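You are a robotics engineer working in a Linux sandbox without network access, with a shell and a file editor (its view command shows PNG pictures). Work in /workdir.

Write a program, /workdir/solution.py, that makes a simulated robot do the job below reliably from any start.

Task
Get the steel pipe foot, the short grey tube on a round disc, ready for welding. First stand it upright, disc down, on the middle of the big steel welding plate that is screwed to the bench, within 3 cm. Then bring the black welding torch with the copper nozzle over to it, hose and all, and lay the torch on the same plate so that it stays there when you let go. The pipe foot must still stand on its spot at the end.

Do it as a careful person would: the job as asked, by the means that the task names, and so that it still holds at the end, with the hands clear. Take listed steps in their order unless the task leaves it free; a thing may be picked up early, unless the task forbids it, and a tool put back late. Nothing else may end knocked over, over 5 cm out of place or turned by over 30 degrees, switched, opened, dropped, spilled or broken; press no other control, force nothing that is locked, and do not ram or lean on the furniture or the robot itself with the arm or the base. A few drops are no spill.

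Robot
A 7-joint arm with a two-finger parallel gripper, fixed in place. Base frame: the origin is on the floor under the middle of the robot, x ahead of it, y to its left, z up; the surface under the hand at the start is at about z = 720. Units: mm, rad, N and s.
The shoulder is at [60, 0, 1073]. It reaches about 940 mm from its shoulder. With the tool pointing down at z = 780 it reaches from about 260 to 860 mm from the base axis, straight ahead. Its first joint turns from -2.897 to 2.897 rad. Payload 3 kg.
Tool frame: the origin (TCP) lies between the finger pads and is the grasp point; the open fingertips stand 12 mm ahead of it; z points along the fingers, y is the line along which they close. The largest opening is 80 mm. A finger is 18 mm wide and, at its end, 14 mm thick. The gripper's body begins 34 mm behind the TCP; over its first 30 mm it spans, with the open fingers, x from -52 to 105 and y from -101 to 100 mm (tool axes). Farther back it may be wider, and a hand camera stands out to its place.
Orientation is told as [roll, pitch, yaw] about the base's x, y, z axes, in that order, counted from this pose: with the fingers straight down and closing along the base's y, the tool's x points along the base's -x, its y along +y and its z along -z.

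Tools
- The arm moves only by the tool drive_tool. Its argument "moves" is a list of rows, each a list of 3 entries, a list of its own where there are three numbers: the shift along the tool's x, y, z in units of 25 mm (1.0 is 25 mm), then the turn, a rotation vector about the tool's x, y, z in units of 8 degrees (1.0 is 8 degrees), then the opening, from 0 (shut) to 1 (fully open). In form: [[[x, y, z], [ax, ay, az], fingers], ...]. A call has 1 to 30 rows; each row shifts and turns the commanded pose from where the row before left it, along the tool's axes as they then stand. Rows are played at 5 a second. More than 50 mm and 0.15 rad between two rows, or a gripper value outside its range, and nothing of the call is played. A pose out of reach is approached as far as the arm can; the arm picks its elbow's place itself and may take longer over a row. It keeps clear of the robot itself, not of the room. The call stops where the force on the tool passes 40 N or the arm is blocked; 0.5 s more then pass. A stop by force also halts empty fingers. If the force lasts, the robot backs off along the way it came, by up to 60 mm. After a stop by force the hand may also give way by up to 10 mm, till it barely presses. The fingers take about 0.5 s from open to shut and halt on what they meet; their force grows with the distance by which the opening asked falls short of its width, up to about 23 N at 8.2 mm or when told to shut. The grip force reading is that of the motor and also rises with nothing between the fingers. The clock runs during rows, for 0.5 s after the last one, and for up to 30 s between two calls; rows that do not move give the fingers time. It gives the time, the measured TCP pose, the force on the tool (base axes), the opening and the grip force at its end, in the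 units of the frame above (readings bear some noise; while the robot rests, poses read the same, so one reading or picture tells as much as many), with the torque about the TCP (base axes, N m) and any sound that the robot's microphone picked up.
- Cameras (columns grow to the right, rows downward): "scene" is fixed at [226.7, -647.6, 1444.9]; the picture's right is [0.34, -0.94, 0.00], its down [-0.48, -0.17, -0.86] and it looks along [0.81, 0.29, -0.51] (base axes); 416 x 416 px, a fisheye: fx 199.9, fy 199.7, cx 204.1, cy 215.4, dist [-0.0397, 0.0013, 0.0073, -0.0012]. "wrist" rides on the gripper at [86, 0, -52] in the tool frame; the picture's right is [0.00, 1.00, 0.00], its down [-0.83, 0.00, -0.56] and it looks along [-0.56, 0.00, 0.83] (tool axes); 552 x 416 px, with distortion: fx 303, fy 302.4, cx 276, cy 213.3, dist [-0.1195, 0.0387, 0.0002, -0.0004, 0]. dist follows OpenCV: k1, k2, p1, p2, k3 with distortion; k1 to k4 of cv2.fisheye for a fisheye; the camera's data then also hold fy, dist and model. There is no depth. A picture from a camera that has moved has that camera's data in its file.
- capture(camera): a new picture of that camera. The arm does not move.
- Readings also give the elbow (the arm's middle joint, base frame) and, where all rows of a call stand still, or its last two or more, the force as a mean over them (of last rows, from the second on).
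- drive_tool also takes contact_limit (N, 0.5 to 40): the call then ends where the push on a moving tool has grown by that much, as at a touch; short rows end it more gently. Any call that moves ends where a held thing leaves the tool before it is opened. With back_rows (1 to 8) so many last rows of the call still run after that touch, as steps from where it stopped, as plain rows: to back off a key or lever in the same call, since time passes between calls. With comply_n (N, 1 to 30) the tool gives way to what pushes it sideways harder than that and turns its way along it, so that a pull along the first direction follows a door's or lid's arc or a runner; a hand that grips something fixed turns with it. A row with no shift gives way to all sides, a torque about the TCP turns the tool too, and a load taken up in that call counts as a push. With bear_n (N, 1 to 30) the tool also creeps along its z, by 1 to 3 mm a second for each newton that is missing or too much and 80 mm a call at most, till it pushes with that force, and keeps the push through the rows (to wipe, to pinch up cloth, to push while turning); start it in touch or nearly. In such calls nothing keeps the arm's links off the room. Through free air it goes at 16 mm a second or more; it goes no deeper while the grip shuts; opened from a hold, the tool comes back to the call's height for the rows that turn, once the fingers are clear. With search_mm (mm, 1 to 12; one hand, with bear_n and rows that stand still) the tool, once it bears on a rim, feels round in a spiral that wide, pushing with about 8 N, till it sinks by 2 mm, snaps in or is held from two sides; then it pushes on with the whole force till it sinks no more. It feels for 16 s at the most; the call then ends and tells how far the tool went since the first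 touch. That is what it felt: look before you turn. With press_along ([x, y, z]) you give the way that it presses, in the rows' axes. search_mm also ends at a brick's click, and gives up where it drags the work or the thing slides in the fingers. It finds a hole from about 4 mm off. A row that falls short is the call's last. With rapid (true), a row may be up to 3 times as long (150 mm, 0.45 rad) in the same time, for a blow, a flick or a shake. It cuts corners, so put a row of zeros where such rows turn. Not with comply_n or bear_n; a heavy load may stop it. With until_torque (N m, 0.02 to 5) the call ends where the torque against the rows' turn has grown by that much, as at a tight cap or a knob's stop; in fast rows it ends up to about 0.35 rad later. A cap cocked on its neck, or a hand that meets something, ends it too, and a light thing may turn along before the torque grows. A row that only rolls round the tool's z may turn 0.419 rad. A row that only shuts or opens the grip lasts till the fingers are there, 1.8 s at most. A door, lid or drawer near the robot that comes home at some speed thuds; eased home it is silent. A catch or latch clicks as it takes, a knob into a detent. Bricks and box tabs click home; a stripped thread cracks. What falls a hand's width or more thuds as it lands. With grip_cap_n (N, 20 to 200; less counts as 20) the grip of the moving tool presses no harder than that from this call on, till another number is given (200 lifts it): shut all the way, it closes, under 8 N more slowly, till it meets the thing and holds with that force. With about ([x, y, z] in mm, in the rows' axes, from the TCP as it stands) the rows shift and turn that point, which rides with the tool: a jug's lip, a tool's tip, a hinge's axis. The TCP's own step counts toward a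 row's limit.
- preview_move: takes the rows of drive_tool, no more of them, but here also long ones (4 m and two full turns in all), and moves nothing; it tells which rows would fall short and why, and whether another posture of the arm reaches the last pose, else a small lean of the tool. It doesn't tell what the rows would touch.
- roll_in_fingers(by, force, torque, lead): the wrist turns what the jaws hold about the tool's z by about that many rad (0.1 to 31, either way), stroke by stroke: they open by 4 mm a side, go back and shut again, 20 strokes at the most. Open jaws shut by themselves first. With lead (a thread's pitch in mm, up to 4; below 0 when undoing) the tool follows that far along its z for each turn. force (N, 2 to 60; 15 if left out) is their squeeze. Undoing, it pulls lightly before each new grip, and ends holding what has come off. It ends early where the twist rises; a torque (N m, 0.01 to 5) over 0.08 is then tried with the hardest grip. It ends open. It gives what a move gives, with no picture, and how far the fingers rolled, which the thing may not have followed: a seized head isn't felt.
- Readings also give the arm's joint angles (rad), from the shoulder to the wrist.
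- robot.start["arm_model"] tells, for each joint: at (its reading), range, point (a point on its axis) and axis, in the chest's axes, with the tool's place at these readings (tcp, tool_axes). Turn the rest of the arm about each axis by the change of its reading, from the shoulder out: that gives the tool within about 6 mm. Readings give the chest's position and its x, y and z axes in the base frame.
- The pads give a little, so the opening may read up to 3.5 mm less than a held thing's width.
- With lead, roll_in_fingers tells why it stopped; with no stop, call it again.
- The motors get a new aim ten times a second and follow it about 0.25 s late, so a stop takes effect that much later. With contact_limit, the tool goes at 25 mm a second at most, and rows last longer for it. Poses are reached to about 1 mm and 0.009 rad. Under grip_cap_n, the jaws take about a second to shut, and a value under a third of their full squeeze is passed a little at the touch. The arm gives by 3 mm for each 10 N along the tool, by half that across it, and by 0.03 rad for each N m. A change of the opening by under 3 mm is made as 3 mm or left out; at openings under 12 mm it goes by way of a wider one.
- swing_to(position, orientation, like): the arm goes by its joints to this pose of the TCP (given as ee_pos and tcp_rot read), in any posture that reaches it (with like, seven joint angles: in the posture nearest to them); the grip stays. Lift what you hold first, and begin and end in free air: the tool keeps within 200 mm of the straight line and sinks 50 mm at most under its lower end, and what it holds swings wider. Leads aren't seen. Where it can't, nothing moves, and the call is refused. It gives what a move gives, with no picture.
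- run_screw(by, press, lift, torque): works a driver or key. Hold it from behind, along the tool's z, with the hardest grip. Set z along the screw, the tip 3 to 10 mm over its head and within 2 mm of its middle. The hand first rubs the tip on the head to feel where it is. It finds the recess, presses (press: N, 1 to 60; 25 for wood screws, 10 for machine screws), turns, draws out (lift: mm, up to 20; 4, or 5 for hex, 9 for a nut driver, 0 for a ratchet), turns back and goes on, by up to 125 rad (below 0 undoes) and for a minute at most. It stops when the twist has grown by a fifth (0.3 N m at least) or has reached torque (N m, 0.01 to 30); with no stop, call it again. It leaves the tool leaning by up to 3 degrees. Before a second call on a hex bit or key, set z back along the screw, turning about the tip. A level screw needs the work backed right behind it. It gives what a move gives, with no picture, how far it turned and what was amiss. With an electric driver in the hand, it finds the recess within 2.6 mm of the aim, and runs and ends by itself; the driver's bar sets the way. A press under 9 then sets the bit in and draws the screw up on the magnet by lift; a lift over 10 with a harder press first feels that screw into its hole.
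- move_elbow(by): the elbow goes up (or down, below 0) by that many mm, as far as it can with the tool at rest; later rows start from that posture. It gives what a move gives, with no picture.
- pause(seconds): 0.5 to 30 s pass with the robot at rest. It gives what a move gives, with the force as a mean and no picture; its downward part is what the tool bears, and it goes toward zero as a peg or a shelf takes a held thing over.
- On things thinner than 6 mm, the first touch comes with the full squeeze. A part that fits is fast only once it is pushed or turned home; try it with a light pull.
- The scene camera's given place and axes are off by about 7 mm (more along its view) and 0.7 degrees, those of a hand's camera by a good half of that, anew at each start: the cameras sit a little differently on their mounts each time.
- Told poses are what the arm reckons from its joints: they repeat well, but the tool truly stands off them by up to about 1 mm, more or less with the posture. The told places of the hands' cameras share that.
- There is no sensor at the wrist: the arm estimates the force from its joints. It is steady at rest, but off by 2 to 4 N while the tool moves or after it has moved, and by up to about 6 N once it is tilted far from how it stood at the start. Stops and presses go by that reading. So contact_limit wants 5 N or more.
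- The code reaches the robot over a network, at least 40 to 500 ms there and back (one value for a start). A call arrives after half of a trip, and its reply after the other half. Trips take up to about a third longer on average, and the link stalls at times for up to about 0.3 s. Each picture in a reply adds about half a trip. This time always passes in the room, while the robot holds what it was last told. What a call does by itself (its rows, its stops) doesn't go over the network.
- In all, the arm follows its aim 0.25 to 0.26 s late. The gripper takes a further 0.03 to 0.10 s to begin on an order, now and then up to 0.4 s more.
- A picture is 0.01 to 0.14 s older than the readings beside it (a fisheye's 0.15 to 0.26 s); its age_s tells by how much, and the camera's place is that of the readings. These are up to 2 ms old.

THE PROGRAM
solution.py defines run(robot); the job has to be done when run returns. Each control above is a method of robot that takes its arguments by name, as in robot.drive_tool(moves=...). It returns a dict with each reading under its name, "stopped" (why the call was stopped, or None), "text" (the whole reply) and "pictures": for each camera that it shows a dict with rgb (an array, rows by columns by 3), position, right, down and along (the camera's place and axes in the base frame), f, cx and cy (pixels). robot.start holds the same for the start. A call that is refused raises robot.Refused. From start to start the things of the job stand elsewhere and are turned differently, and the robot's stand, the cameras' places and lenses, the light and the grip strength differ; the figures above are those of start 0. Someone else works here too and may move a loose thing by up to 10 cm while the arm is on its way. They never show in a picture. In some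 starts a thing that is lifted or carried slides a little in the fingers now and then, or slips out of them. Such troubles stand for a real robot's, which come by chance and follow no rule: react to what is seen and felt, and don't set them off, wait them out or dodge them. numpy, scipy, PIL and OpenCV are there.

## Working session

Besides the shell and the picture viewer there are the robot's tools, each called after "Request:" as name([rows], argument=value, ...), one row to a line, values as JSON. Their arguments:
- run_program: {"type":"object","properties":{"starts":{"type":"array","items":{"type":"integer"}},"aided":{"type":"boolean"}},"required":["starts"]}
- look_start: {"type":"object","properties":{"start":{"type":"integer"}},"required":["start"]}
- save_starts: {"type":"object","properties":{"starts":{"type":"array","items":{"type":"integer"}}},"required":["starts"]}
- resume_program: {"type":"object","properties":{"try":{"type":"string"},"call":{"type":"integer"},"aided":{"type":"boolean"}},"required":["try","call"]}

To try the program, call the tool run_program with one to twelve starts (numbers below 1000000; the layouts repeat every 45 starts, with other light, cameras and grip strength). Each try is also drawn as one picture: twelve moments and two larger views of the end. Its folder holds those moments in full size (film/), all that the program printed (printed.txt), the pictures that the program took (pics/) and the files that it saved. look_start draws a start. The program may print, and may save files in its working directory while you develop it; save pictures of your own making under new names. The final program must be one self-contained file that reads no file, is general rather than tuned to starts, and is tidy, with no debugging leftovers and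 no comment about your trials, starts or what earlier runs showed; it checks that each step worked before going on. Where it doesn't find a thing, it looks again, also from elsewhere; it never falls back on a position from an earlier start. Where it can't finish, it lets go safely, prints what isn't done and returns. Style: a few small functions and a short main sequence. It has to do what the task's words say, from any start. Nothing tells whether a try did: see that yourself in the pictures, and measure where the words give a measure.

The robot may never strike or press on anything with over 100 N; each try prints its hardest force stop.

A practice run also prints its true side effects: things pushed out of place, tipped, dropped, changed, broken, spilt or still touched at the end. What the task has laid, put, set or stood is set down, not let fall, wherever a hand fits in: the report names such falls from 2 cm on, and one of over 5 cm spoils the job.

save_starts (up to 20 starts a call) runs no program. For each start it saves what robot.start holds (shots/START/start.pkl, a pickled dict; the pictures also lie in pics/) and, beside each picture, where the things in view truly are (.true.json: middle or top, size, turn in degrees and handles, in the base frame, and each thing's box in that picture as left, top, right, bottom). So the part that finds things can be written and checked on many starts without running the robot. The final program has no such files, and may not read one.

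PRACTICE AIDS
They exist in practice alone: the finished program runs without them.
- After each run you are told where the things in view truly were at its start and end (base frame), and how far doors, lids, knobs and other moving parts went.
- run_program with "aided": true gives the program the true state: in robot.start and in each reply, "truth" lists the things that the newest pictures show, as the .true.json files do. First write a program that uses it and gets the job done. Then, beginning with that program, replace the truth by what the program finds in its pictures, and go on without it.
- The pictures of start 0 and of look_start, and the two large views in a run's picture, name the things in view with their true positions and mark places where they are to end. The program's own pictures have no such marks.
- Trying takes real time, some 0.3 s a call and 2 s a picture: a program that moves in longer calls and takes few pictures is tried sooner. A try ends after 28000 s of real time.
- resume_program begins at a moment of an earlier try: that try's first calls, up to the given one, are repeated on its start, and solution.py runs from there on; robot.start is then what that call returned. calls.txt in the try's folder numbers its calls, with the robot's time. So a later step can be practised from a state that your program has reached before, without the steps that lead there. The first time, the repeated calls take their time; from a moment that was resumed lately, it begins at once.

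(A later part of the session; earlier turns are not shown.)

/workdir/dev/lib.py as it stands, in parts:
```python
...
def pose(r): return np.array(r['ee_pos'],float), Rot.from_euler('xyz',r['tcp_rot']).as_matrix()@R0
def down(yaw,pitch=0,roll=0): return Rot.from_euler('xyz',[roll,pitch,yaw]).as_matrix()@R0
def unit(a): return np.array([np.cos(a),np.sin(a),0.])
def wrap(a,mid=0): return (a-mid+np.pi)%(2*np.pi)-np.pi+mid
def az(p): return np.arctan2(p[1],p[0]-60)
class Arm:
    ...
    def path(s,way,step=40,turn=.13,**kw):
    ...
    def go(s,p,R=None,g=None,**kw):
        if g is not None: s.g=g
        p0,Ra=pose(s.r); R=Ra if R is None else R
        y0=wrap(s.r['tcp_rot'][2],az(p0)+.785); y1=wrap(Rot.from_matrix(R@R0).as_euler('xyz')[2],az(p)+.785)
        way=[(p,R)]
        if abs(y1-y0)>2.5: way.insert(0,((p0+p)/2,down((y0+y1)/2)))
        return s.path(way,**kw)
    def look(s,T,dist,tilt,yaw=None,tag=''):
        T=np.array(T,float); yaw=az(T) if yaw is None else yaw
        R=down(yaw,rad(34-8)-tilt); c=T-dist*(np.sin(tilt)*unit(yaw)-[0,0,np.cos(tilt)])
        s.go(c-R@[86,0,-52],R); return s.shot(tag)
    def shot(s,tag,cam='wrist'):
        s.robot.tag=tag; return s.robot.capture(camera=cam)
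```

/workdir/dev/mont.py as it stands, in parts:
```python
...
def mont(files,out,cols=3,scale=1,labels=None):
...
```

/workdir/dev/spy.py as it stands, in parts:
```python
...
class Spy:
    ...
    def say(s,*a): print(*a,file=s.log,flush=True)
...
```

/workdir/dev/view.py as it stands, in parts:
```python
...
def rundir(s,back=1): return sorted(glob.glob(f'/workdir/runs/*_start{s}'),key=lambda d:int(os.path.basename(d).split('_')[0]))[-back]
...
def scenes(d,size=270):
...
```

View /workdir/dev/t.png

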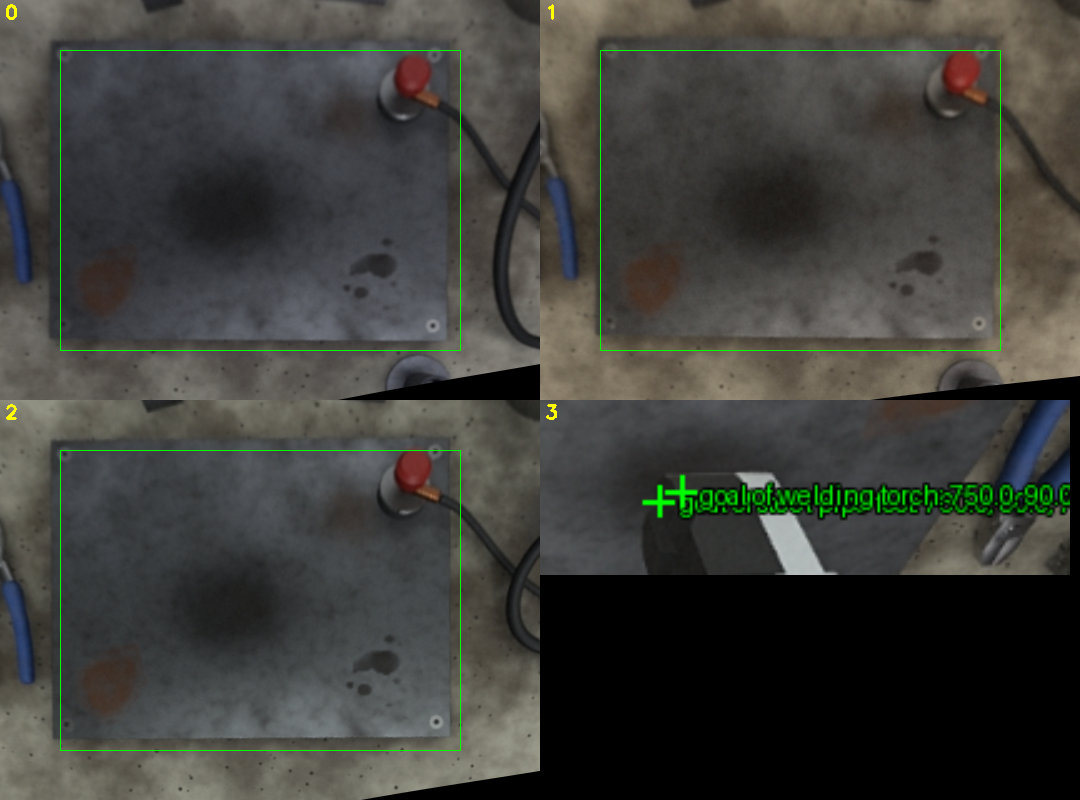

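View /workdir/dev/t2.png

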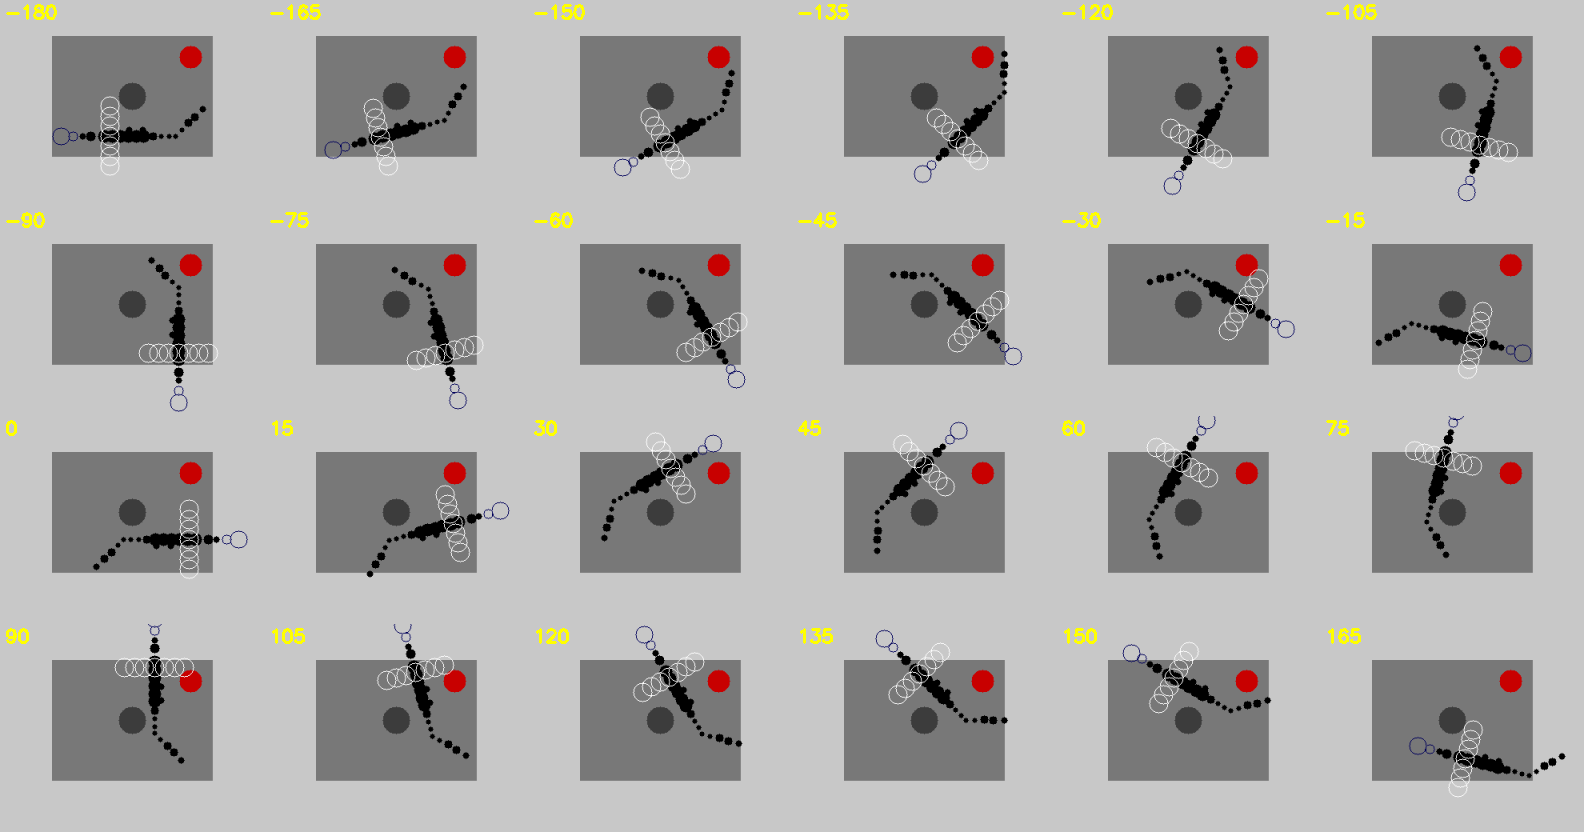

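```bash
cd /workdir; cat > solution.py <<'E'
import sys; sys.path.insert(0,'/workdir/dev')
from lib import *
def run(robot):
    robot=Spy(robot); a=Arm(robot); T=robot.T
    start=int(os.getcwd().split('start')[-1]); lay=start%45
    p,_=pose(a.r); a.go([p[0],p[1],1120])
    for z in (0,45): a.look(60*unit(0)+640*unit(rad(z))+[0,0,720],600,rad(25),tag='survey')
    P=T['welding plate'];b=rad(P['yaw']);ex,ey=unit(b),unit(b+np.pi/2);O=np.array(P['top'])+10*ex+10*ey
    W=lambda x,y,z=732:O+x*ex+y*ey+[0,0,z-732]
    L=lambda p:np.array([(p-O)@ex,(p-O)@ey])
    a.look(O,430,rad(20),tag='plate')
    for k in range(3):
        f=np.array(T['steel pipe foot']['centre']);z=az(f)
        if np.linalg.norm((f-O)[:2])<10: break
        if k==0:a.go([f[0],f[1],1050],down(z))
        a.go([f[0],f[1],880],down(z));a.shot('foot')
        f=np.array(T['steel pipe foot']['centre']);dz=f[2]-747
        a.go([f[0],f[1],810+dz]);a.go([f[0],f[1],757+dz],down(z),step=15);a.go([f[0],f[1],757+dz],down(z),g=0)
        a.go([f[0],f[1],790]);a.go([O[0],O[1],790],down(az(O)),step=25)
        if a.r['finger_gap']>20:a.shot('footheld');a.go([O[0],O[1],760],step=5,contact_limit=6)
        a.go(a.r['ee_pos'],g=1);a.go([O[0],O[1],880]);a.shot('footset')
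    a.go([O[0],O[1],1100])
    h=np.array(T['welding torch']['handles'][0]);ty=rad(T['welding torch']['yaw'])
    a.look(W(450,-200,720),560,rad(20),tag='torchfar')
    for d in(-35,35): a.look(h,480,rad(38),az(h)+rad(d*1.6),tag='torchside')
    t=wrap(ty-b,rad({3:90,9:90,10:-90,29:-90}.get(lay,0)))
    flip=t>rad(40); off=b+(0 if flip else np.pi)
    G=h+27*unit(ty); G[2]=h[2]+1
    a.go([G[0],G[1],1080],down(off+t));a.shot('torchhigh')
    a.go([G[0],G[1],900],down(off+t),step=25);a.shot('torchnear')
    h=np.array(T['welding torch']['handles'][0]);ty=rad(T['welding torch']['yaw']);t=wrap(ty-b,t);G=h+27*unit(ty); G[2]=h[2]+1
    a.go([G[0],G[1],850],down(off+t),step=20,g=.85)
    a.go(G,down(off+t),step=10,contact_limit=12);a.shot('scene','scene')
    if a.r['ee_pos'][2]>G[2]+8: robot.say('RESULT blocked at',a.r['ee_pos'][2]);return
    a.go(a.r['ee_pos'],g=0)
    zc=780
    a.go([G[0],G[1],zc],down(off+t),step=10);a.shot('held')
    def at(q,tt):
        a.path([(W(*q,zc),down(off+tt))],step=25,turn=.1)
        r=a.r;F=np.array(r['ft_force']);return r['torque'][2],F@ex,F@ey,F[2]
    q=L(G);t0=t;m0=a.r['torque'][2]
    for goal in([(q[0]-40,min(q[1],-130)),(260,-130),(150,-30)] if 0<t<rad(100) else [(q[0]-40,min(q[1],-170)),(260,-170),(130,-130)] if t>0 or t>-rad(150) else [(q[0]-40,min(q[1],-200)),(260,-200),(60,-140)]):
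        n=int(np.ceil(np.linalg.norm(goal-q)/70));q0=q
        for k in range(1,n+1):
            q=q0+(goal-q0)*k/n;m=at(q,t)[0];t+=np.clip(m/.7,-.3,.3)
            if a.r['finger_gap']<20: robot.say('RESULT lost');return
    m=at(q,t)[0];t+=np.clip(m/.7,-.3,.3);a.shot('scene','scene')
    s=-1 if t>0 else 1;out=[]
    for d in(0,20,40,60,40,20,0):
        w=at(q,t+s*rad(d));out.append(f"{np.degrees(t)+s*d:.0f}:{w[0]:.2f}({w[1]:.1f},{w[2]:.1f})")
        if d==60:a.shot('scene','scene')
    robot.say('RESULT t0',round(np.degrees(t0)),'m0',m0,'at',q,*out,'Fz',w[3],'gap',a.r['finger_gap'])
E
```

```text
(no output)
```

Request:
run_program(starts=[1,14,16,8,27,34,6,29,28,17,3,10], aided=true)

```text
start 1: the program ran to its end; ended at 87 s after 54 calls; force stops 0; side effects: torch is still touched; picture: runs/009_start1/film.png
truly, at the start (base frame, mm): steel pipe foot middle [475.0, -86.0, 747.0], turned 86.0 degrees; welding plate top [750.0, 90.0, 732.0], turned -90.0 degrees; welding torch middle [458.0, -373.0, 735.0], turned -7.0 degrees; torch trigger middle [479.0, -367.0, 735.0], slid to -0.0 (shut 0.0, open 5.0); earth magnet middle [848.0, -76.0, 755.0], turned -115.0 degrees
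truly, at the end (base frame, mm): steel pipe foot middle [811.0, 66.0, 759.0], turned 112.0 degrees; welding plate top [750.0, 90.0, 732.0], turned -90.0 degrees; welding torch middle [682.0, -16.0, 778.0], turned -72.0 degrees; torch trigger middle [696.0, -33.0, 777.0], slid to -0.0 (shut 0.0, open 5.0); earth magnet middle [848.0, -76.0, 755.0], turned -115.0 degrees; angle iron offcut middle [975.0, 0.0, 735.0], turned -96.0 degrees; quench pot middle [985.0, -225.0, 773.0], turned -90.0 degrees; steel lug middle [960.0, 170.0, 735.0], turned -75.0 degrees; earth lead middle [755.0, -452.0, 728.0]; pliers middle [752.0, 327.0, 728.0], turned 5.0 degrees
truly, parts that move: torch trigger slides from 0 (shut) to 5 (open) mm: -0 at the start, -0 to -0 on the way, -0 at the end; drive wheel turns from 0 (shut) to 360 (open) degrees: 0 at the start, 0 to 0 on the way, 0 at the end; bench grinder start button slides from 0 (shut) to 5 (open) mm: -0 at the start, -0 to -0 on the way, -0 at the end; bench grinder stop button slides from 0 (shut) to 5 (open) mm: -0 at the start, -0 to -0 on the way, -0 at the end; welder power switch turns from 0 (shut) to 90 (open) degrees: 90 at the start, 90 to 90 on the way, 90 at the end

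start 14: the program ran to its end; ended at 87 s after 54 calls; force stops 0; side effects: torch is still touched; picture: runs/009_start14/film.png
truly, at the start (base frame, mm): steel pipe foot middle [331.0, 500.0, 747.0], turned -22.0 degrees; welding plate top [502.0, 630.0, 732.0], turned -45.0 degrees; welding torch middle [598.0, 101.0, 735.0], turned 38.0 degrees
truly, at the end (base frame, mm): steel pipe foot middle [603.0, 665.0, 759.0], turned -9.0 degrees; welding plate top [502.0, 630.0, 732.0], turned -45.0 degrees; welding torch middle [527.0, 515.0, 778.0], turned -33.0 degrees; torch trigger middle [549.0, 511.0, 778.0], slid to -0.0 (shut 0.0, open 5.0); earth magnet middle [689.0, 582.0, 755.0], turned -70.0 degrees; angle iron offcut middle [724.0, 725.0, 735.0], turned -51.0 degrees; drive wheel middle [859.0, 414.0, 850.0], turned to 0.0 degrees (shut 0.0, open 360.0); quench pot middle [891.0, 573.0, 773.0], turned -45.0 degrees; steel lug middle [594.0, 835.0, 735.0], turned -30.0 degrees; earth lead middle [889.0, 251.0, 728.0]; pliers middle [335.0, 799.0, 728.0], turned 50.0 degrees
truly, parts that move: drive wheel turns from 0 (shut) to 360 (open) degrees: 0 at the start, 0 to 0 on the way, 0 at the end; torch trigger slides from 0 (shut) to 5 (open) mm: -0 at the start, -0 to -0 on the way, -0 at the end; bench grinder start button slides from 0 (shut) to 5 (open) mm: -0 at the start, -0 to -0 on the way, -0 at the end; bench grinder stop button slides from 0 (shut) to 5 (open) mm: -0 at the start, -0 to -0 on the way, -0 at the end; welder power switch turns from 0 (shut) to 90 (open) degrees: 90 at the start, 90 to 90 on the way, 90 at the end

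start 16: the program ran to its end; ended at 123 s after 79 calls; force stops 0; side effects: torch is still touched; picture: runs/009_start16/film.png
truly, at the start (base frame, mm): steel pipe foot middle [493.0, 354.0, 747.0], turned 33.0 degrees; welding plate top [537.0, 665.0, 732.0], turned -45.0 degrees; welding torch middle [702.0, 79.0, 735.0], turned 51.0 degrees
truly, at the end (base frame, mm): steel pipe foot middle [643.0, 683.0, 759.0], turned 50.0 degrees; welding plate top [537.0, 665.0, 732.0], turned -45.0 degrees; welding torch middle [561.0, 552.0, 778.0], turned -34.0 degrees; torch trigger middle [583.0, 547.0, 778.0], slid to -0.0 (shut 0.0, open 5.0); earth magnet middle [724.0, 617.0, 755.0], turned -70.0 degrees; quench pot middle [926.0, 608.0, 773.0], turned -45.0 degrees; steel lug middle [629.0, 870.0, 735.0], turned -30.0 degrees; earth lead middle [924.0, 285.0, 728.0]; pliers middle [371.0, 834.0, 728.0], turned 50.0 degrees
truly, parts that move: drive wheel turns from 0 (shut) to 360 (open) degrees: 0 at the start, 0 to 0 on the way, 0 at the end; torch trigger slides from 0 (shut) to 5 (open) mm: -0 at the start, -0 to -0 on the way, -0 at the end; bench grinder start button slides from 0 (shut) to 5 (open) mm: -0 at the start, -0 to -0 on the way, -0 at the end; bench grinder stop button slides from 0 (shut) to 5 (open) mm: -0 at the start, -0 to -0 on the way, -0 at the end; welder power switch turns from 0 (shut) to 90 (open) degrees: 90 at the start, 90 to 90 on the way, 90 at the end; current dial turns from -60 (shut) to 60 (open) degrees: 0 at the start, 0 to 0 on the way, 0 at the end; upper bench drawer slides from 0 (shut) to 360 (open) mm: 0 at the start, 0 to 0 on the way, 0 at the end

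start 8: the program ran to its end; ended at 80 s after 54 calls; force stops 0; side effects: torch is still touched; picture: runs/009_start8/film.png
truly, at the start (base frame, mm): steel pipe foot middle [487.0, 304.0, 747.0], turned -25.0 degrees; welding plate top [466.0, 594.0, 732.0], turned -45.0 degrees; welding torch middle [774.0, 28.0, 735.0], turned 61.0 degrees; torch trigger middle [776.0, 50.0, 735.0], slid to -0.0 (shut 0.0, open 5.0)
truly, at the end (base frame, mm): steel pipe foot middle [481.0, 594.0, 759.0], turned -6.0 degrees; welding plate top [466.0, 594.0, 732.0], turned -45.0 degrees; welding torch middle [412.0, 399.0, 774.0], turned -17.0 degrees; torch trigger middle [434.0, 401.0, 774.0], slid to -0.0 (shut 0.0, open 5.0); earth magnet middle [653.0, 546.0, 755.0], turned -70.0 degrees; drive wheel middle [824.0, 379.0, 850.0], turned to 0.0 degrees (shut 0.0, open 360.0); angle iron offcut middle [689.0, 690.0, 735.0], turned -51.0 degrees; quench pot middle [855.0, 538.0, 773.0], turned -45.0 degrees; earth lead middle [854.0, 215.0, 728.0]
truly, parts that move: torch trigger slides from 0 (shut) to 5 (open) mm: -0 at the start, -0 to -0 on the way, -0 at the end; drive wheel turns from 0 (shut) to 360 (open) degrees: 0 at the start, 0 to 0 on the way, 0 at the end; bench grinder start button slides from 0 (shut) to 5 (open) mm: -0 at the start, -0 to -0 on the way, -0 at the end; bench grinder stop button slides from 0 (shut) to 5 (open) mm: -0 at the start, -0 to -0 on the way, -0 at the end; current dial turns from -60 (shut) to 60 (open) degrees: 0 at the start, 0 to 0 on the way, 0 at the end; welder power switch turns from 0 (shut) to 90 (open) degrees: 90 at the start, 90 to 90 on the way, 90 at the end; spool lid turns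 from 0 (shut) to 100 (open) degrees: -0 at the start, -0 to -0 on the way, -0 at the end; trigger mode switch turns from 0 (shut) to 90 (open) degrees: 0 at the start, 0 to 0 on the way, 0 at the end

start 27: the program ran to its end; ended at 82 s after 56 calls; force stops 0; side effects: torch is still touched; torch hose is still touched; picture: runs/009_start27/film.png
truly, at the start (base frame, mm): steel pipe foot middle [410.0, 215.0, 747.0], turned -61.0 degrees; welding plate top [502.0, 629.0, 732.0], turned -45.0 degrees; welding torch middle [770.0, 31.0, 735.0], turned 34.0 degrees; earth magnet middle [689.0, 581.0, 755.0], turned -70.0 degrees
truly, at the end (base frame, mm): steel pipe foot middle [516.0, 630.0, 759.0], turned -38.0 degrees; welding plate top [502.0, 629.0, 732.0], turned -45.0 degrees; welding torch middle [535.0, 455.0, 774.0], turned 15.0 degrees; torch trigger middle [553.0, 468.0, 775.0], slid to -0.0 (shut 0.0, open 5.0); earth magnet middle [689.0, 581.0, 755.0], turned -70.0 degrees; torch hose middle [716.0, 281.0, 769.0]; angle iron offcut middle [725.0, 725.0, 735.0], turned -51.0 degrees; quench pot middle [891.0, 573.0, 773.0], turned -45.0 degrees; steel lug middle [594.0, 834.0, 735.0], turned -30.0 degrees; earth lead middle [889.0, 250.0, 728.0]; pliers middle [335.0, 798.0, 728.0], turned 50.0 degrees
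truly, parts that move: drive wheel turns from 0 (shut) to 360 (open) degrees: 0 at the start, 0 to 0 on the way, 0 at the end; bench grinder start button slides from 0 (shut) to 5 (open) mm: -0 at the start, -0 to -0 on the way, -0 at the end; bench grinder stop button slides from 0 (shut) to 5 (open) mm: -0 at the start, -0 to -0 on the way, -0 at the end; torch trigger slides from 0 (shut) to 5 (open) mm: -0 at the start, -0 to -0 on the way, -0 at the end; current dial turns from -60 (shut) to 60 (open) degrees: 0 at the start, 0 to 0 on the way, 0 at the end; welder power switch turns from 0 (shut) to 90 (open) degrees: 90 at the start, 90 to 90 on the way, 90 at the end; spool lid turns from 0 (shut) to 100 (open) degrees: -0 at the start, -0 to -0 on the way, -0 at the end; trigger mode switch turns from 0 (shut) to 90 (open) degrees: 0 at the start, 0 to 0 on the way, 0 at the end

start 34: the program ran to its end; ended at 62 s after 40 calls; force stops 0; side effects: welding torch was let fall 3 cm into its place; picture: runs/009_start34/film.png
truly, at the start (base frame, mm): steel pipe foot middle [484.0, 380.0, 747.0], turned 56.0 degrees; welding plate top [467.0, 665.0, 732.0], turned -45.0 degrees; welding torch middle [616.0, 159.0, 735.0], turned 65.0 degrees
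truly, at the end (base frame, mm): steel pipe foot middle [477.0, 659.0, 759.0], turned 84.0 degrees; welding plate top [467.0, 665.0, 732.0], turned -45.0 degrees; welding torch middle [526.0, 255.0, 734.0], turned 52.0 degrees; torch trigger middle [532.0, 277.0, 735.0], slid to -0.0 (shut 0.0, open 5.0); torch hose middle [771.0, 159.0, 785.0]; earth lead middle [853.0, 285.0, 728.0]; quench pot middle [856.0, 608.0, 773.0], turned -45.0 degrees; angle iron offcut middle [689.0, 760.0, 735.0], turned -51.0 degrees
truly, parts that move: drive wheel turns from 0 (shut) to 360 (open) degrees: 0 at the start, 0 to 0 on the way, 0 at the end; bench grinder start button slides from 0 (shut) to 5 (open) mm: -0 at the start, -0 to -0 on the way, -0 at the end; bench grinder stop button slides from 0 (shut) to 5 (open) mm: -0 at the start, -0 to -0 on the way, -0 at the end; torch trigger slides from 0 (shut) to 5 (open) mm: -0 at the start, -0 to -0 on the way, -0 at the end

start 6: the program ran to its end; ended at 86 s after 62 calls; force stops 0; side effects: torch is still touched; picture: runs/009_start6/film.png
truly, at the start (base frame, mm): steel pipe foot middle [216.0, 413.0, 747.0], turned -35.0 degrees; welding plate top [466.0, 665.0, 732.0], turned -45.0 degrees; welding torch middle [576.0, 284.0, 735.0], turned 18.0 degrees
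truly, at the end (base frame, mm): steel pipe foot middle [514.0, 688.0, 759.0], turned -41.0 degrees; welding plate top [466.0, 665.0, 732.0], turned -45.0 degrees; welding torch middle [494.0, 532.0, 779.0], turned -20.0 degrees; torch trigger middle [516.0, 533.0, 778.0], slid to -0.0 (shut 0.0, open 5.0); earth magnet middle [653.0, 617.0, 755.0], turned -70.0 degrees; angle iron offcut middle [689.0, 760.0, 735.0], turned -51.0 degrees; quench pot middle [855.0, 608.0, 773.0], turned -45.0 degrees; steel lug middle [558.0, 870.0, 735.0], turned -30.0 degrees; earth lead middle [851.0, 286.0, 728.0]; pliers middle [300.0, 834.0, 728.0], turned 50.0 degrees
truly, parts that move: drive wheel turns from 0 (shut) to 360 (open) degrees: 0 at the start, 0 to 0 on the way, 0 at the end; torch trigger slides from 0 (shut) to 5 (open) mm: -0 at the start, -0 to -0 on the way, -0 at the end; bench grinder start button slides from 0 (shut) to 5 (open) mm: -0 at the start, -0 to -0 on the way, -0 at the end; bench grinder stop button slides from 0 (shut) to 5 (open) mm: -0 at the start, -0 to -0 on the way, -0 at the end

start 29: the program ran to its end; ended at 58 s after 40 calls; force stops 0; side effects: welding torch was let fall 3 cm into its place; picture: runs/009_start29/film.png
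truly, at the start (base frame, mm): steel pipe foot middle [394.0, 196.0, 747.0], turned -177.0 degrees; welding plate top [502.0, 629.0, 732.0], turned -45.0 degrees; welding torch middle [775.0, 45.0, 757.0], turned 82.0 degrees; torch hose middle [728.0, 86.0, 742.0]
truly, at the end (base frame, mm): steel pipe foot middle [516.0, 628.0, 759.0], turned -152.0 degrees; welding plate top [502.0, 629.0, 732.0], turned -45.0 degrees; welding torch middle [746.0, 111.0, 758.0], turned 106.0 degrees; torch trigger middle [734.0, 129.0, 754.0], slid to -0.0 (shut 0.0, open 5.0); torch hose middle [673.0, 79.0, 739.0]; earth lead middle [889.0, 250.0, 728.0]; drive wheel middle [859.0, 414.0, 850.0], turned to 0.0 degrees (shut 0.0, open 360.0); earth magnet middle [689.0, 581.0, 755.0], turned -70.0 degrees; quench pot middle [891.0, 573.0, 773.0], turned -45.0 degrees
truly, parts that move: torch trigger slides from 0 (shut) to 5 (open) mm: -0 at the start, -0 to -0 on the way, -0 at the end; drive wheel turns from 0 (shut) to 360 (open) degrees: 0 at the start, 0 to 0 on the way, 0 at the end; bench grinder start button slides from 0 (shut) to 5 (open) mm: -0 at the start, -0 to -0 on the way, -0 at the end; bench grinder stop button slides from 0 (shut) to 5 (open) mm: -0 at the start, -0 to -0 on the way, -0 at the end; welder power switch turns from 0 (shut) to 90 (open) degrees: 90 at the start, 90 to 90 on the way, 90 at the end; current dial turns from -60 (shut) to 60 (open) degrees: 0 at the start, 0 to 0 on the way, 0 at the end

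start 28: the program ran to its end; ended at 88 s after 62 calls; force stops 0; side effects: torch is still touched; picture: runs/009_start28/film.png
truly, at the start (base frame, mm): steel pipe foot middle [261.0, 405.0, 747.0], turned 31.0 degrees; welding plate top [466.0, 665.0, 732.0], turned -45.0 degrees; welding torch middle [704.0, 230.0, 735.0], turned 109.0 degrees; torch trigger middle [689.0, 247.0, 735.0], slid to -0.0 (shut 0.0, open 5.0); earth magnet middle [653.0, 617.0, 755.0], turned -70.0 degrees; drive wheel middle [824.0, 449.0, 850.0], turned to 0.0 degrees (shut 0.0, open 360.0)
truly, at the end (base frame, mm): steel pipe foot middle [481.0, 666.0, 759.0], turned 15.0 degrees; welding plate top [466.0, 665.0, 732.0], turned -45.0 degrees; welding torch middle [453.0, 403.0, 778.0], turned 51.0 degrees; torch trigger middle [459.0, 424.0, 779.0], slid to -0.0 (shut 0.0, open 5.0); earth magnet middle [653.0, 617.0, 755.0], turned -70.0 degrees; drive wheel middle [824.0, 449.0, 850.0], turned to 0.0 degrees (shut 0.0, open 360.0); angle iron offcut middle [689.0, 760.0, 735.0], turned -51.0 degrees; quench pot middle [855.0, 608.0, 773.0], turned -45.0 degrees; earth lead middle [853.0, 285.0, 728.0]
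truly, parts that move: torch trigger slides from 0 (shut) to 5 (open) mm: -0 at the start, -0 to -0 on the way, -0 at the end; drive wheel turns from 0 (shut) to 360 (open) degrees: 0 at the start, 0 to 0 on the way, 0 at the end; bench grinder start button slides from 0 (shut) to 5 (open) mm: -0 at the start, -0 to -0 on the way, -0 at the end; bench grinder stop button slides from 0 (shut) to 5 (open) mm: -0 at the start, -0 to -0 on the way, -0 at the end

start 17: the program ran to its end; ended at 84 s after 51 calls; force stops 0; side effects: torch is still touched; picture: runs/009_start17/film.png
truly, at the start (base frame, mm): steel pipe foot middle [268.0, 302.0, 747.0], turned 34.0 degrees; welding plate top [467.0, 594.0, 732.0], turned -45.0 degrees; welding torch middle [647.0, 236.0, 735.0], turned 112.0 degrees; torch trigger middle [631.0, 252.0, 736.0], slid to -0.0 (shut 0.0, open 5.0); earth magnet middle [654.0, 546.0, 755.0], turned -70.0 degrees; drive wheel middle [824.0, 378.0, 850.0], turned to 0.0 degrees (shut 0.0, open 360.0)
truly, at the end (base frame, mm): steel pipe foot middle [481.0, 595.0, 759.0], turned 33.0 degrees; welding plate top [467.0, 594.0, 732.0], turned -45.0 degrees; welding torch middle [461.0, 326.0, 759.0], turned 54.0 degrees; torch trigger middle [466.0, 347.0, 763.0], slid to -0.0 (shut 0.0, open 5.0); earth magnet middle [654.0, 546.0, 755.0], turned -70.0 degrees; drive wheel middle [824.0, 378.0, 850.0], turned to 0.0 degrees (shut 0.0, open 360.0); angle iron offcut middle [689.0, 689.0, 735.0], turned -51.0 degrees; bench grinder start button middle [828.0, 264.0, 765.0], slid to -0.0 (shut 0.0, open 5.0); quench pot middle [856.0, 537.0, 773.0], turned -45.0 degrees; bench grinder stop button middle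 [859.0, 233.0, 765.0], slid to -0.0 (shut 0.0, open 5.0); earth lead middle [853.0, 214.0, 728.0]
truly, parts that move: torch trigger slides from 0 (shut) to 5 (open) mm: -0 at the start, -0 to -0 on the way, -0 at the end; drive wheel turns from 0 (shut) to 360 (open) degrees: 0 at the start, 0 to 0 on the way, 0 at the end; bench grinder start button slides from 0 (shut) to 5 (open) mm: -0 at the start, -0 to -0 on the way, -0 at the end; bench grinder stop button slides from 0 (shut) to 5 (open) mm: -0 at the start, -0 to -0 on the way, -0 at the end

start 3: the program ran to its end; ended at 72 s after 51 calls; force stops 0; side effects: torch is still touched; picture: runs/009_start3/film.png
truly, at the start (base frame, mm): steel pipe foot middle [382.0, 307.0, 747.0], turned -110.0 degrees; welding plate top [502.0, 629.0, 732.0], turned -45.0 degrees; welding torch middle [737.0, 286.0, 735.0], turned 136.0 degrees
truly, at the end (base frame, mm): steel pipe foot middle [516.0, 629.0, 759.0], turned -99.0 degrees; welding plate top [502.0, 629.0, 732.0], turned -45.0 degrees; welding torch middle [560.0, 377.0, 779.0], turned 101.0 degrees; torch trigger middle [548.0, 395.0, 779.0], slid to -0.0 (shut 0.0, open 5.0); earth magnet middle [689.0, 581.0, 755.0], turned -70.0 degrees; drive wheel middle [859.0, 414.0, 850.0], turned to 0.0 degrees (shut 0.0, open 360.0); angle iron offcut middle [725.0, 725.0, 735.0], turned -51.0 degrees; pliers middle [335.0, 798.0, 728.0], turned 50.0 degrees; quench pot middle [891.0, 573.0, 773.0], turned -45.0 degrees; steel lug middle [594.0, 834.0, 735.0], turned -30.0 degrees; torch hose middle [876.0, 248.0, 835.0]; earth lead middle [889.0, 250.0, 728.0]
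truly, parts that move: torch trigger slides from 0 (shut) to 5 (open) mm: -0 at the start, -0 to -0 on the way, -0 at the end; drive wheel turns from 0 (shut) to 360 (open) degrees: 0 at the start, 0 to 0 on the way, 0 at the end; bench grinder start button slides from 0 (shut) to 5 (open) mm: -0 at the start, -0 to -0 on the way, -0 at the end; bench grinder stop button slides from 0 (shut) to 5 (open) mm: -0 at the start, -0 to -0 on the way, -0 at the end

start 10: the program ran to its end; ended at 80 s after 53 calls; force stops 0; side effects: torch is still touched; picture: runs/009_start10/film.png
truly, at the start (base frame, mm): steel pipe foot middle [499.0, 356.0, 747.0], turned 125.0 degrees; welding plate top [502.0, 629.0, 732.0], turned -45.0 degrees; welding torch middle [724.0, 140.0, 735.0], turned 93.0 degrees; torch hose middle [728.0, -3.0, 753.0]; torch trigger middle [714.0, 160.0, 735.0], slid to -0.0 (shut 0.0, open 5.0)
truly, at the end (base frame, mm): steel pipe foot middle [517.0, 630.0, 759.0], turned 140.0 degrees; welding plate top [502.0, 629.0, 732.0], turned -45.0 degrees; welding torch middle [534.0, 518.0, 803.0], turned 180.0 degrees; torch trigger middle [515.0, 509.0, 795.0], slid to -0.0 (shut 0.0, open 5.0); earth magnet middle [689.0, 582.0, 755.0], turned -70.0 degrees; pliers middle [335.0, 798.0, 728.0], turned 50.0 degrees; angle iron offcut middle [725.0, 725.0, 735.0], turned -51.0 degrees; steel lug middle [594.0, 834.0, 735.0], turned -30.0 degrees; drive wheel middle [859.0, 414.0, 850.0], turned to 0.0 degrees (shut 0.0, open 360.0); wire brush middle [262.0, 849.0, 740.0], turned 45.0 degrees; quench pot middle [891.0, 573.0, 773.0], turned -45.0 degrees
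truly, parts that move: torch trigger slides from 0 (shut) to 5 (open) mm: -0 at the start, -0 to -0 on the way, -0 at the end; drive wheel turns from 0 (shut) to 360 (open) degrees: 0 at the start, 0 to 0 on the way, 0 at the end; bench grinder start button slides from 0 (shut) to 5 (open) mm: -0 at the start, -0 to -0 on the way, -0 at the end; bench grinder stop button slides from 0 (shut) to 5 (open) mm: -0 at the start, -0 to -0 on the way, -0 at the end; welder power switch turns from 0 (shut) to 90 (open) degrees: 90 at the start, 90 to 90 on the way, 90 at the end
```

```bash
cd /workdir/dev; for s in 1 14 16 8 27 34 6 29 28 17 3 10; do echo $s $(./lg $s | grep RESULT); done; python3 - <<'E'
from view import *
ims=[];L=[]
for s in (1,14,16,8,27,34,6,29,28,17,3,10):
    I=scenes(rundir(s),270);I=(I+[I[0]*0]*3)[:3];ims+=I;L+=[s]*3
mont(ims,'t.png',6,1,L)
E
```

```text
1 RESULT t0 83 m0 -0.35 at [150. -30.] 18:-0.22(8.5,-0.8) -2:0.27(3.5,1.3) -22:0.65(3.6,0.8) -42:1.00(5.8,-0.3) -22:0.51(4.0,0.6) -2:0.32(4.1,1.7) 18:-0.17(6.5,-0.3) Fz -7.4 gap 34.0
14 RESULT t0 83 m0 0 at [150. -30.] 7:0.41(4.7,-1.8) -13:0.79(2.5,-0.9) -33:1.29(7.4,-0.2) -53:1.81(9.9,1.3) -33:0.89(4.8,0.1) -13:0.41(4.4,-0.6) 7:0.14(2.0,-3.3) Fz -6 gap 35.7
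16 RESULT t0 96 m0 -0.16 at [150. -30.] 4:0.45(6.9,0.1) -16:0.77(7.2,0.0) -36:1.42(8.1,0.8) -56:1.48(9.8,1.5) -36:1.06(7.0,1.2) -16:0.57(6.4,0.7) 4:0.11(6.9,-1.2) Fz -5.5 gap 36.6
8 RESULT t0 106 m0 -0.1 at [ 130. -130.] 27:0.46(9.5,0.2) 7:0.79(7.9,1.8) -13:1.17(7.8,1.4) -33:1.40(9.1,2.0) -13:0.86(8.8,2.5) 7:0.42(7.8,0.6) 27:0.19(7.7,0.2) Fz -7.3 gap 34.8
27 RESULT t0 79 m0 0.14 at [150. -30.] 60:0.04(2.4,0.6) 40:0.40(6.4,-0.8) 20:0.42(7.0,-1.5) 0:0.12(4.5,1.1) 20:0.05(3.5,-1.4) 40:0.22(4.4,-0.7) 60:-0.05(4.1,-0.8) Fz -7.6 gap 33.8
34 RESULT lost
6 RESULT t0 63 m0 -0.15 at [150. -30.] 23:-0.07(8.1,0.4) 3:0.55(6.5,2.1) -17:0.71(6.8,0.4) -37:1.15(8.7,-0.8) -17:0.58(4.4,-0.1) 3:0.06(5.9,1.2) 23:0.11(6.1,-0.7) Fz -6.9 gap 34.8
29 RESULT lost
28 RESULT t0 154 m0 0.08 at [ 130. -130.] 96:0.12(0.4,-1.1) 76:0.45(-1.0,0.4) 56:0.32(-2.3,0.5) 36:0.45(-1.9,-1.8) 56:0.49(-0.9,0.2) 76:0.28(-1.5,0.1) 96:0.12(-1.1,-0.6) Fz -5.9 gap 34.0
17 RESULT t0 157 m0 -0.05 at [ 130. -130.] 101:-0.17(2.6,-1.6) 81:0.38(0.7,0.7) 61:0.53(1.8,0.1) 41:0.60(1.1,0.4) 61:0.43(0.8,-0.8) 81:0.17(1.8,-0.8) 101:-0.55(7.0,-0.9) Fz -5.3 gap 33.8
3 RESULT t0 181 m0 0.09 at [ 130. -130.] 146:-0.09(0.6,-0.1) 126:0.14(-0.7,0.1) 106:0.40(-1.6,-0.1) 86:0.76(-1.7,0.3) 106:0.42(0.4,0.8) 126:0.08(1.8,1.3) 146:-0.13(2.2,-0.2) Fz -5.3 gap 33.9
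10 RESULT t0 -229 m0 0.07 at [ 60. -140.] -134:0.10(1.3,1.1) -114:-1.41(4.2,-9.7) -94:-0.28(0.0,1.0) -74:-0.43(1.4,1.8) -94:-0.15(1.2,0.8) -114:0.05(1.8,-1.3) -134:0.38(2.1,-0.2) Fz -5.8 gap 34.6
```

View /workdir/dev/t.png

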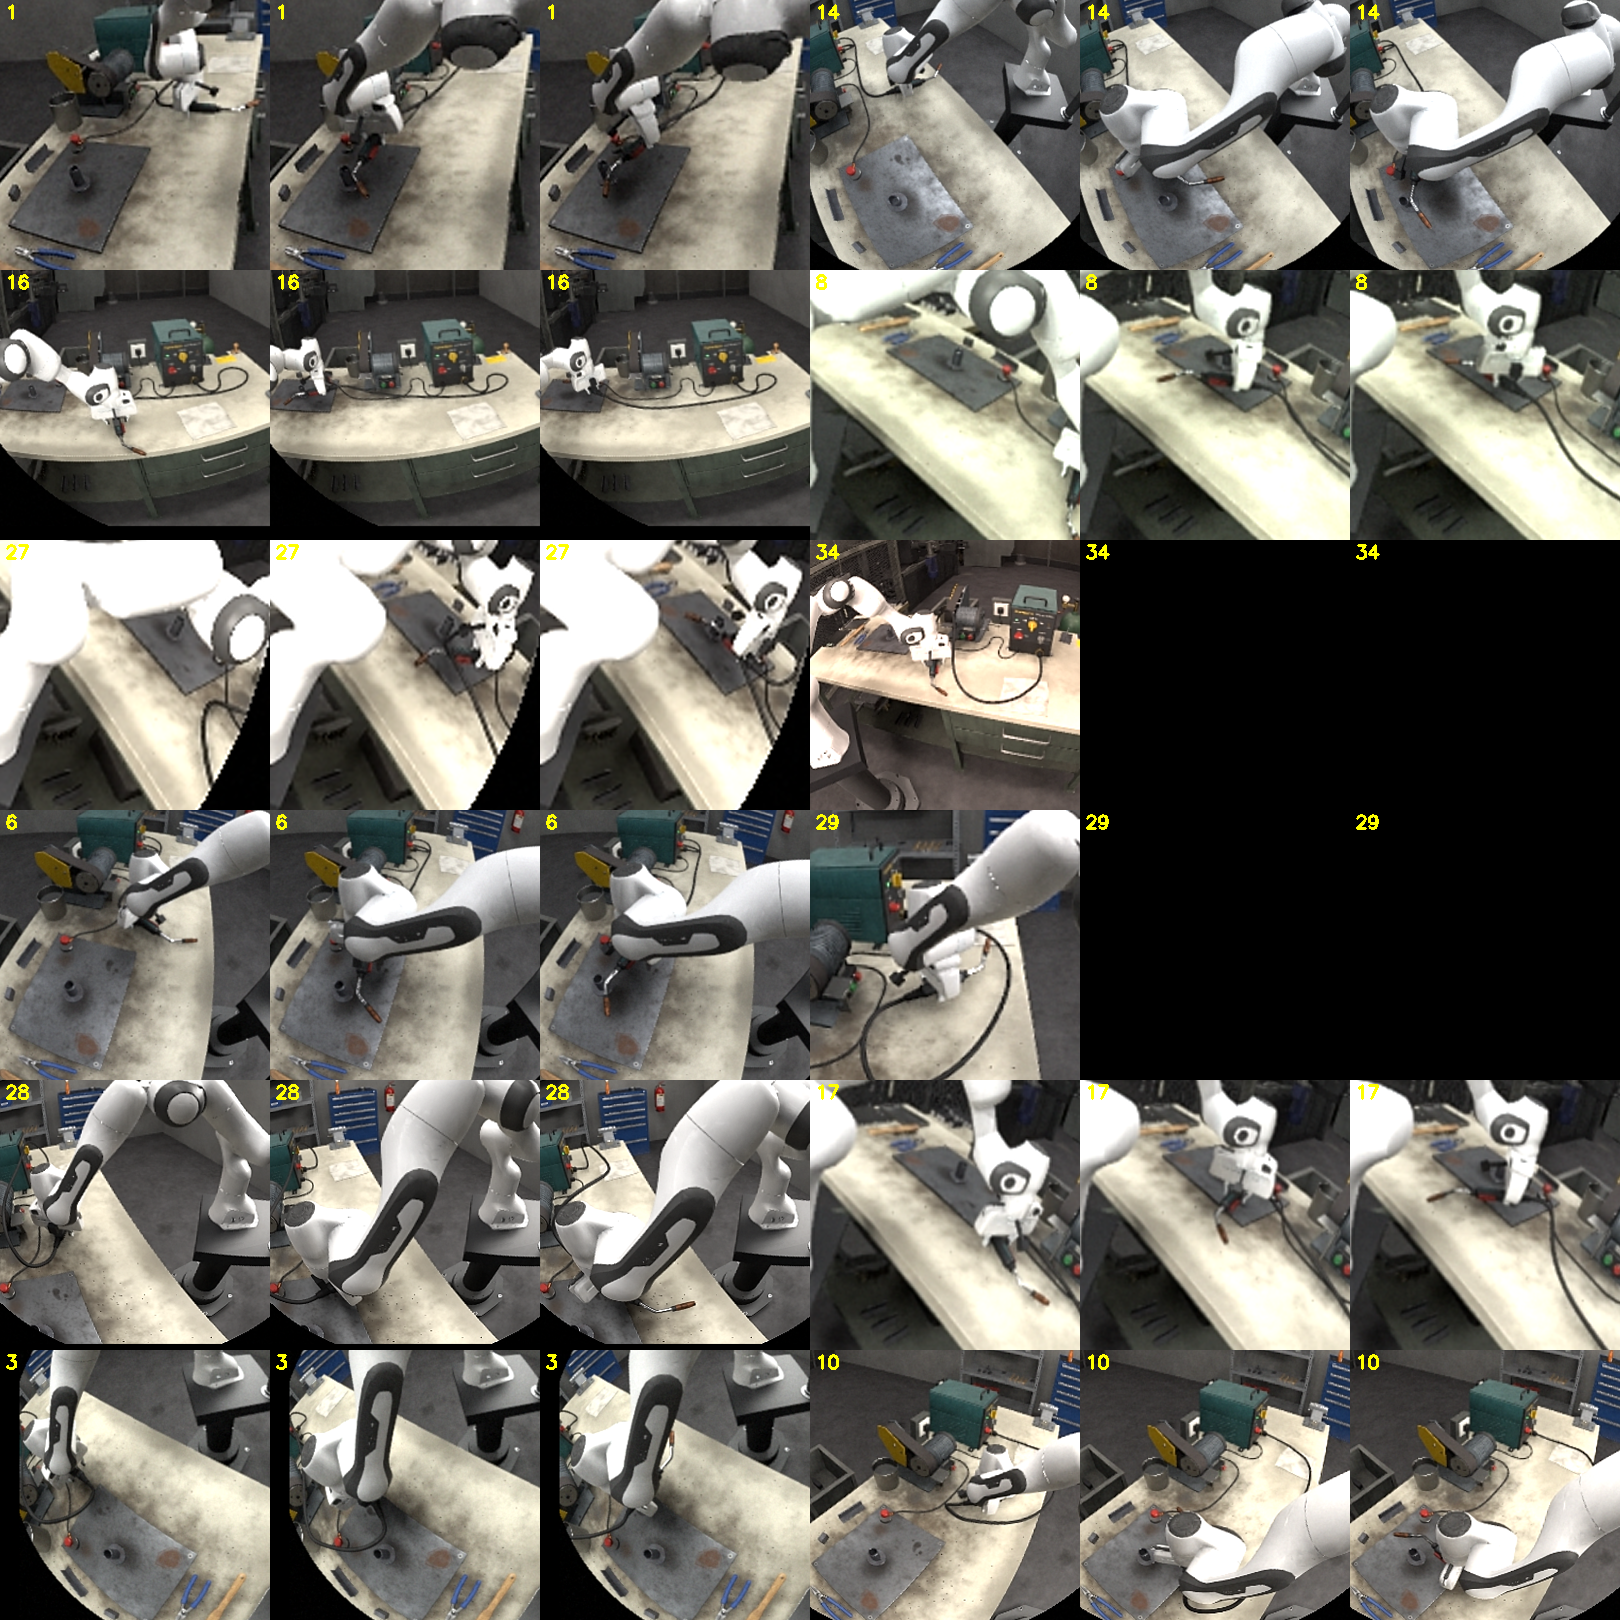

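```bash
cd /workdir; cp solution.py dev/aided2.py; cat >> dev/lib.py <<'E'
class Exp:
    def __init__(s,robot):
        s.robot=robot=Spy(robot); s.a=a=Arm(robot); s.T=T=robot.T
        s.start=int(os.getcwd().split('start')[-1]); s.lay=s.start%45
        p,_=pose(a.r); a.go([p[0],p[1],1120]);a.look(60*unit(0)+640*unit(rad(30))+[0,0,720],600,rad(25),tag='survey')
        P=T['welding plate'];s.b=b=rad(P['yaw']);s.ex,s.ey=unit(b),unit(b+np.pi/2);s.O=np.array(P['top'])+10*s.ex+10*s.ey
    def W(s,x,y,z=732): return s.O+x*s.ex+y*s.ey+[0,0,z-732]
    def L(s,p): return np.array([(p-s.O)@s.ex,(p-s.O)@s.ey])
    def foot(s):
        a,T,O=s.a,s.T,s.O
        for k in range(3):
            f=np.array(T['steel pipe foot']['centre']);z=az(f)
            if np.linalg.norm((f-O)[:2])<10: break
            if k==0:a.go([f[0],f[1],1050],down(z))
            a.go([f[0],f[1],850],down(z))
            f=np.array(T['steel pipe foot']['centre']);dz=f[2]-747
            a.go([f[0],f[1],810+dz]);a.go([f[0],f[1],757+dz],down(z),step=15);a.go([f[0],f[1],757+dz],down(z),g=0)
            a.go([f[0],f[1],790]);a.go([O[0],O[1],790],down(az(O)),step=25)
            if a.r['finger_gap']>20:a.go([O[0],O[1],760],step=5,contact_limit=6)
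            a.go(a.r['ee_pos'],g=1);a.go([O[0],O[1],880])
        a.go([O[0],O[1],1080])
    def torch(s,mid=0):
        T=s.T;h=np.array(T['welding torch']['handles'][0]);ty=rad(T['welding torch']['yaw']);G=h+27*unit(ty);G[2]=h[2]+1
        return G,wrap(ty-s.b,mid)
    def grasp(s,mid=0,flip=None,high=1080,dz=0):
        a=s.a;G,t=s.torch(mid);flip=t>rad(40) if flip is None else flip;s.off=s.b+(0 if flip else np.pi)
        a.go([G[0],G[1],high],down(s.off+t));a.go([G[0],G[1],850],down(s.off+t),step=25);G,t=s.torch(mid);G[2]+=dz
        a.go([G[0],G[1],800],down(s.off+t),step=20);a.go(G,down(s.off+t),step=10,contact_limit=12);a.go(a.r['ee_pos'],g=0)
        s.zc=780;a.go([G[0],G[1],s.zc],down(s.off+t),step=10);s.q,s.t=s.L(G),t
    def at(s,q,t,z=None,**kw):
        s.q,s.t=np.array(q,float),t;s.a.path([(s.W(*q,z or s.zc),down(s.off+t))],**{'step':25,'turn':.1,**kw});return s.feel()
    def feel(s):
        r=s.a.r;F=np.array(r['ft_force']);return np.round([r['torque'][2],F@s.ex,F@s.ey,F[2]],2)
    def follow(s,goal,lo=-9,hi=9):
        q0=s.q;goal=np.array(goal);n=int(max(1,np.ceil(np.linalg.norm(goal-q0)/70)));t=s.t
        for k in range(1,n+1):
            w=s.at(q0+(goal-q0)*k/n,t);t=np.clip(t+np.clip(w[0]/.9,-.3,.3),rad(lo),rad(hi)) if hi!=9 else t+np.clip(w[0]/.9,-.3,.3)
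        return s.at(goal,t)
    def state(s):
        G,t=s.torch(s.t);T=s.T['welding torch'];return f"grip {s.L(G).round()} z {G[2]-1:.0f} t {np.degrees(t):.0f} tilt {T['tilt']} centre {s.L(np.array(T['centre'])).round()}"
    def release(s,note=''):
        a=s.a;w0=s.feel();w=s.at(s.q,s.t,747,step=10);before=s.state();a.go(a.r['ee_pos'],g=1);mid=s.state();w2=s.feel()
        p=np.array(a.r['ee_pos']);a.go([p[0],p[1],850],step=20);s.robot.pause(seconds=4)
        s.robot.say('RESULT',note,'air',w0,'down',w,before,'| open',w2,'| after',s.state())
E
cat > solution.py <<'E'
import sys; sys.path.insert(0,'/workdir/dev')
from lib import *
def run(robot):
    e=Exp(robot);e.foot();e.grasp()
    e.follow((e.q[0]-40,min(e.q[1],-130)),10,120);e.follow((280,-130),10,120);e.follow((190,-50),5,25)
    e.release('direct');e.a.shot('scene','scene')
    e.grasp(flip=True,high=850)
    w=[e.at((190,-110),rad(10))]
    for x in(100,0,-60,0,100,190): w.append(e.at((x,-150),rad(10)))
    e.robot.say('RESULT',*w)
    e.at((190,-50),rad(15));e.release('overshoot');e.a.shot('scene','scene')
E
```

```text
(no output)
```

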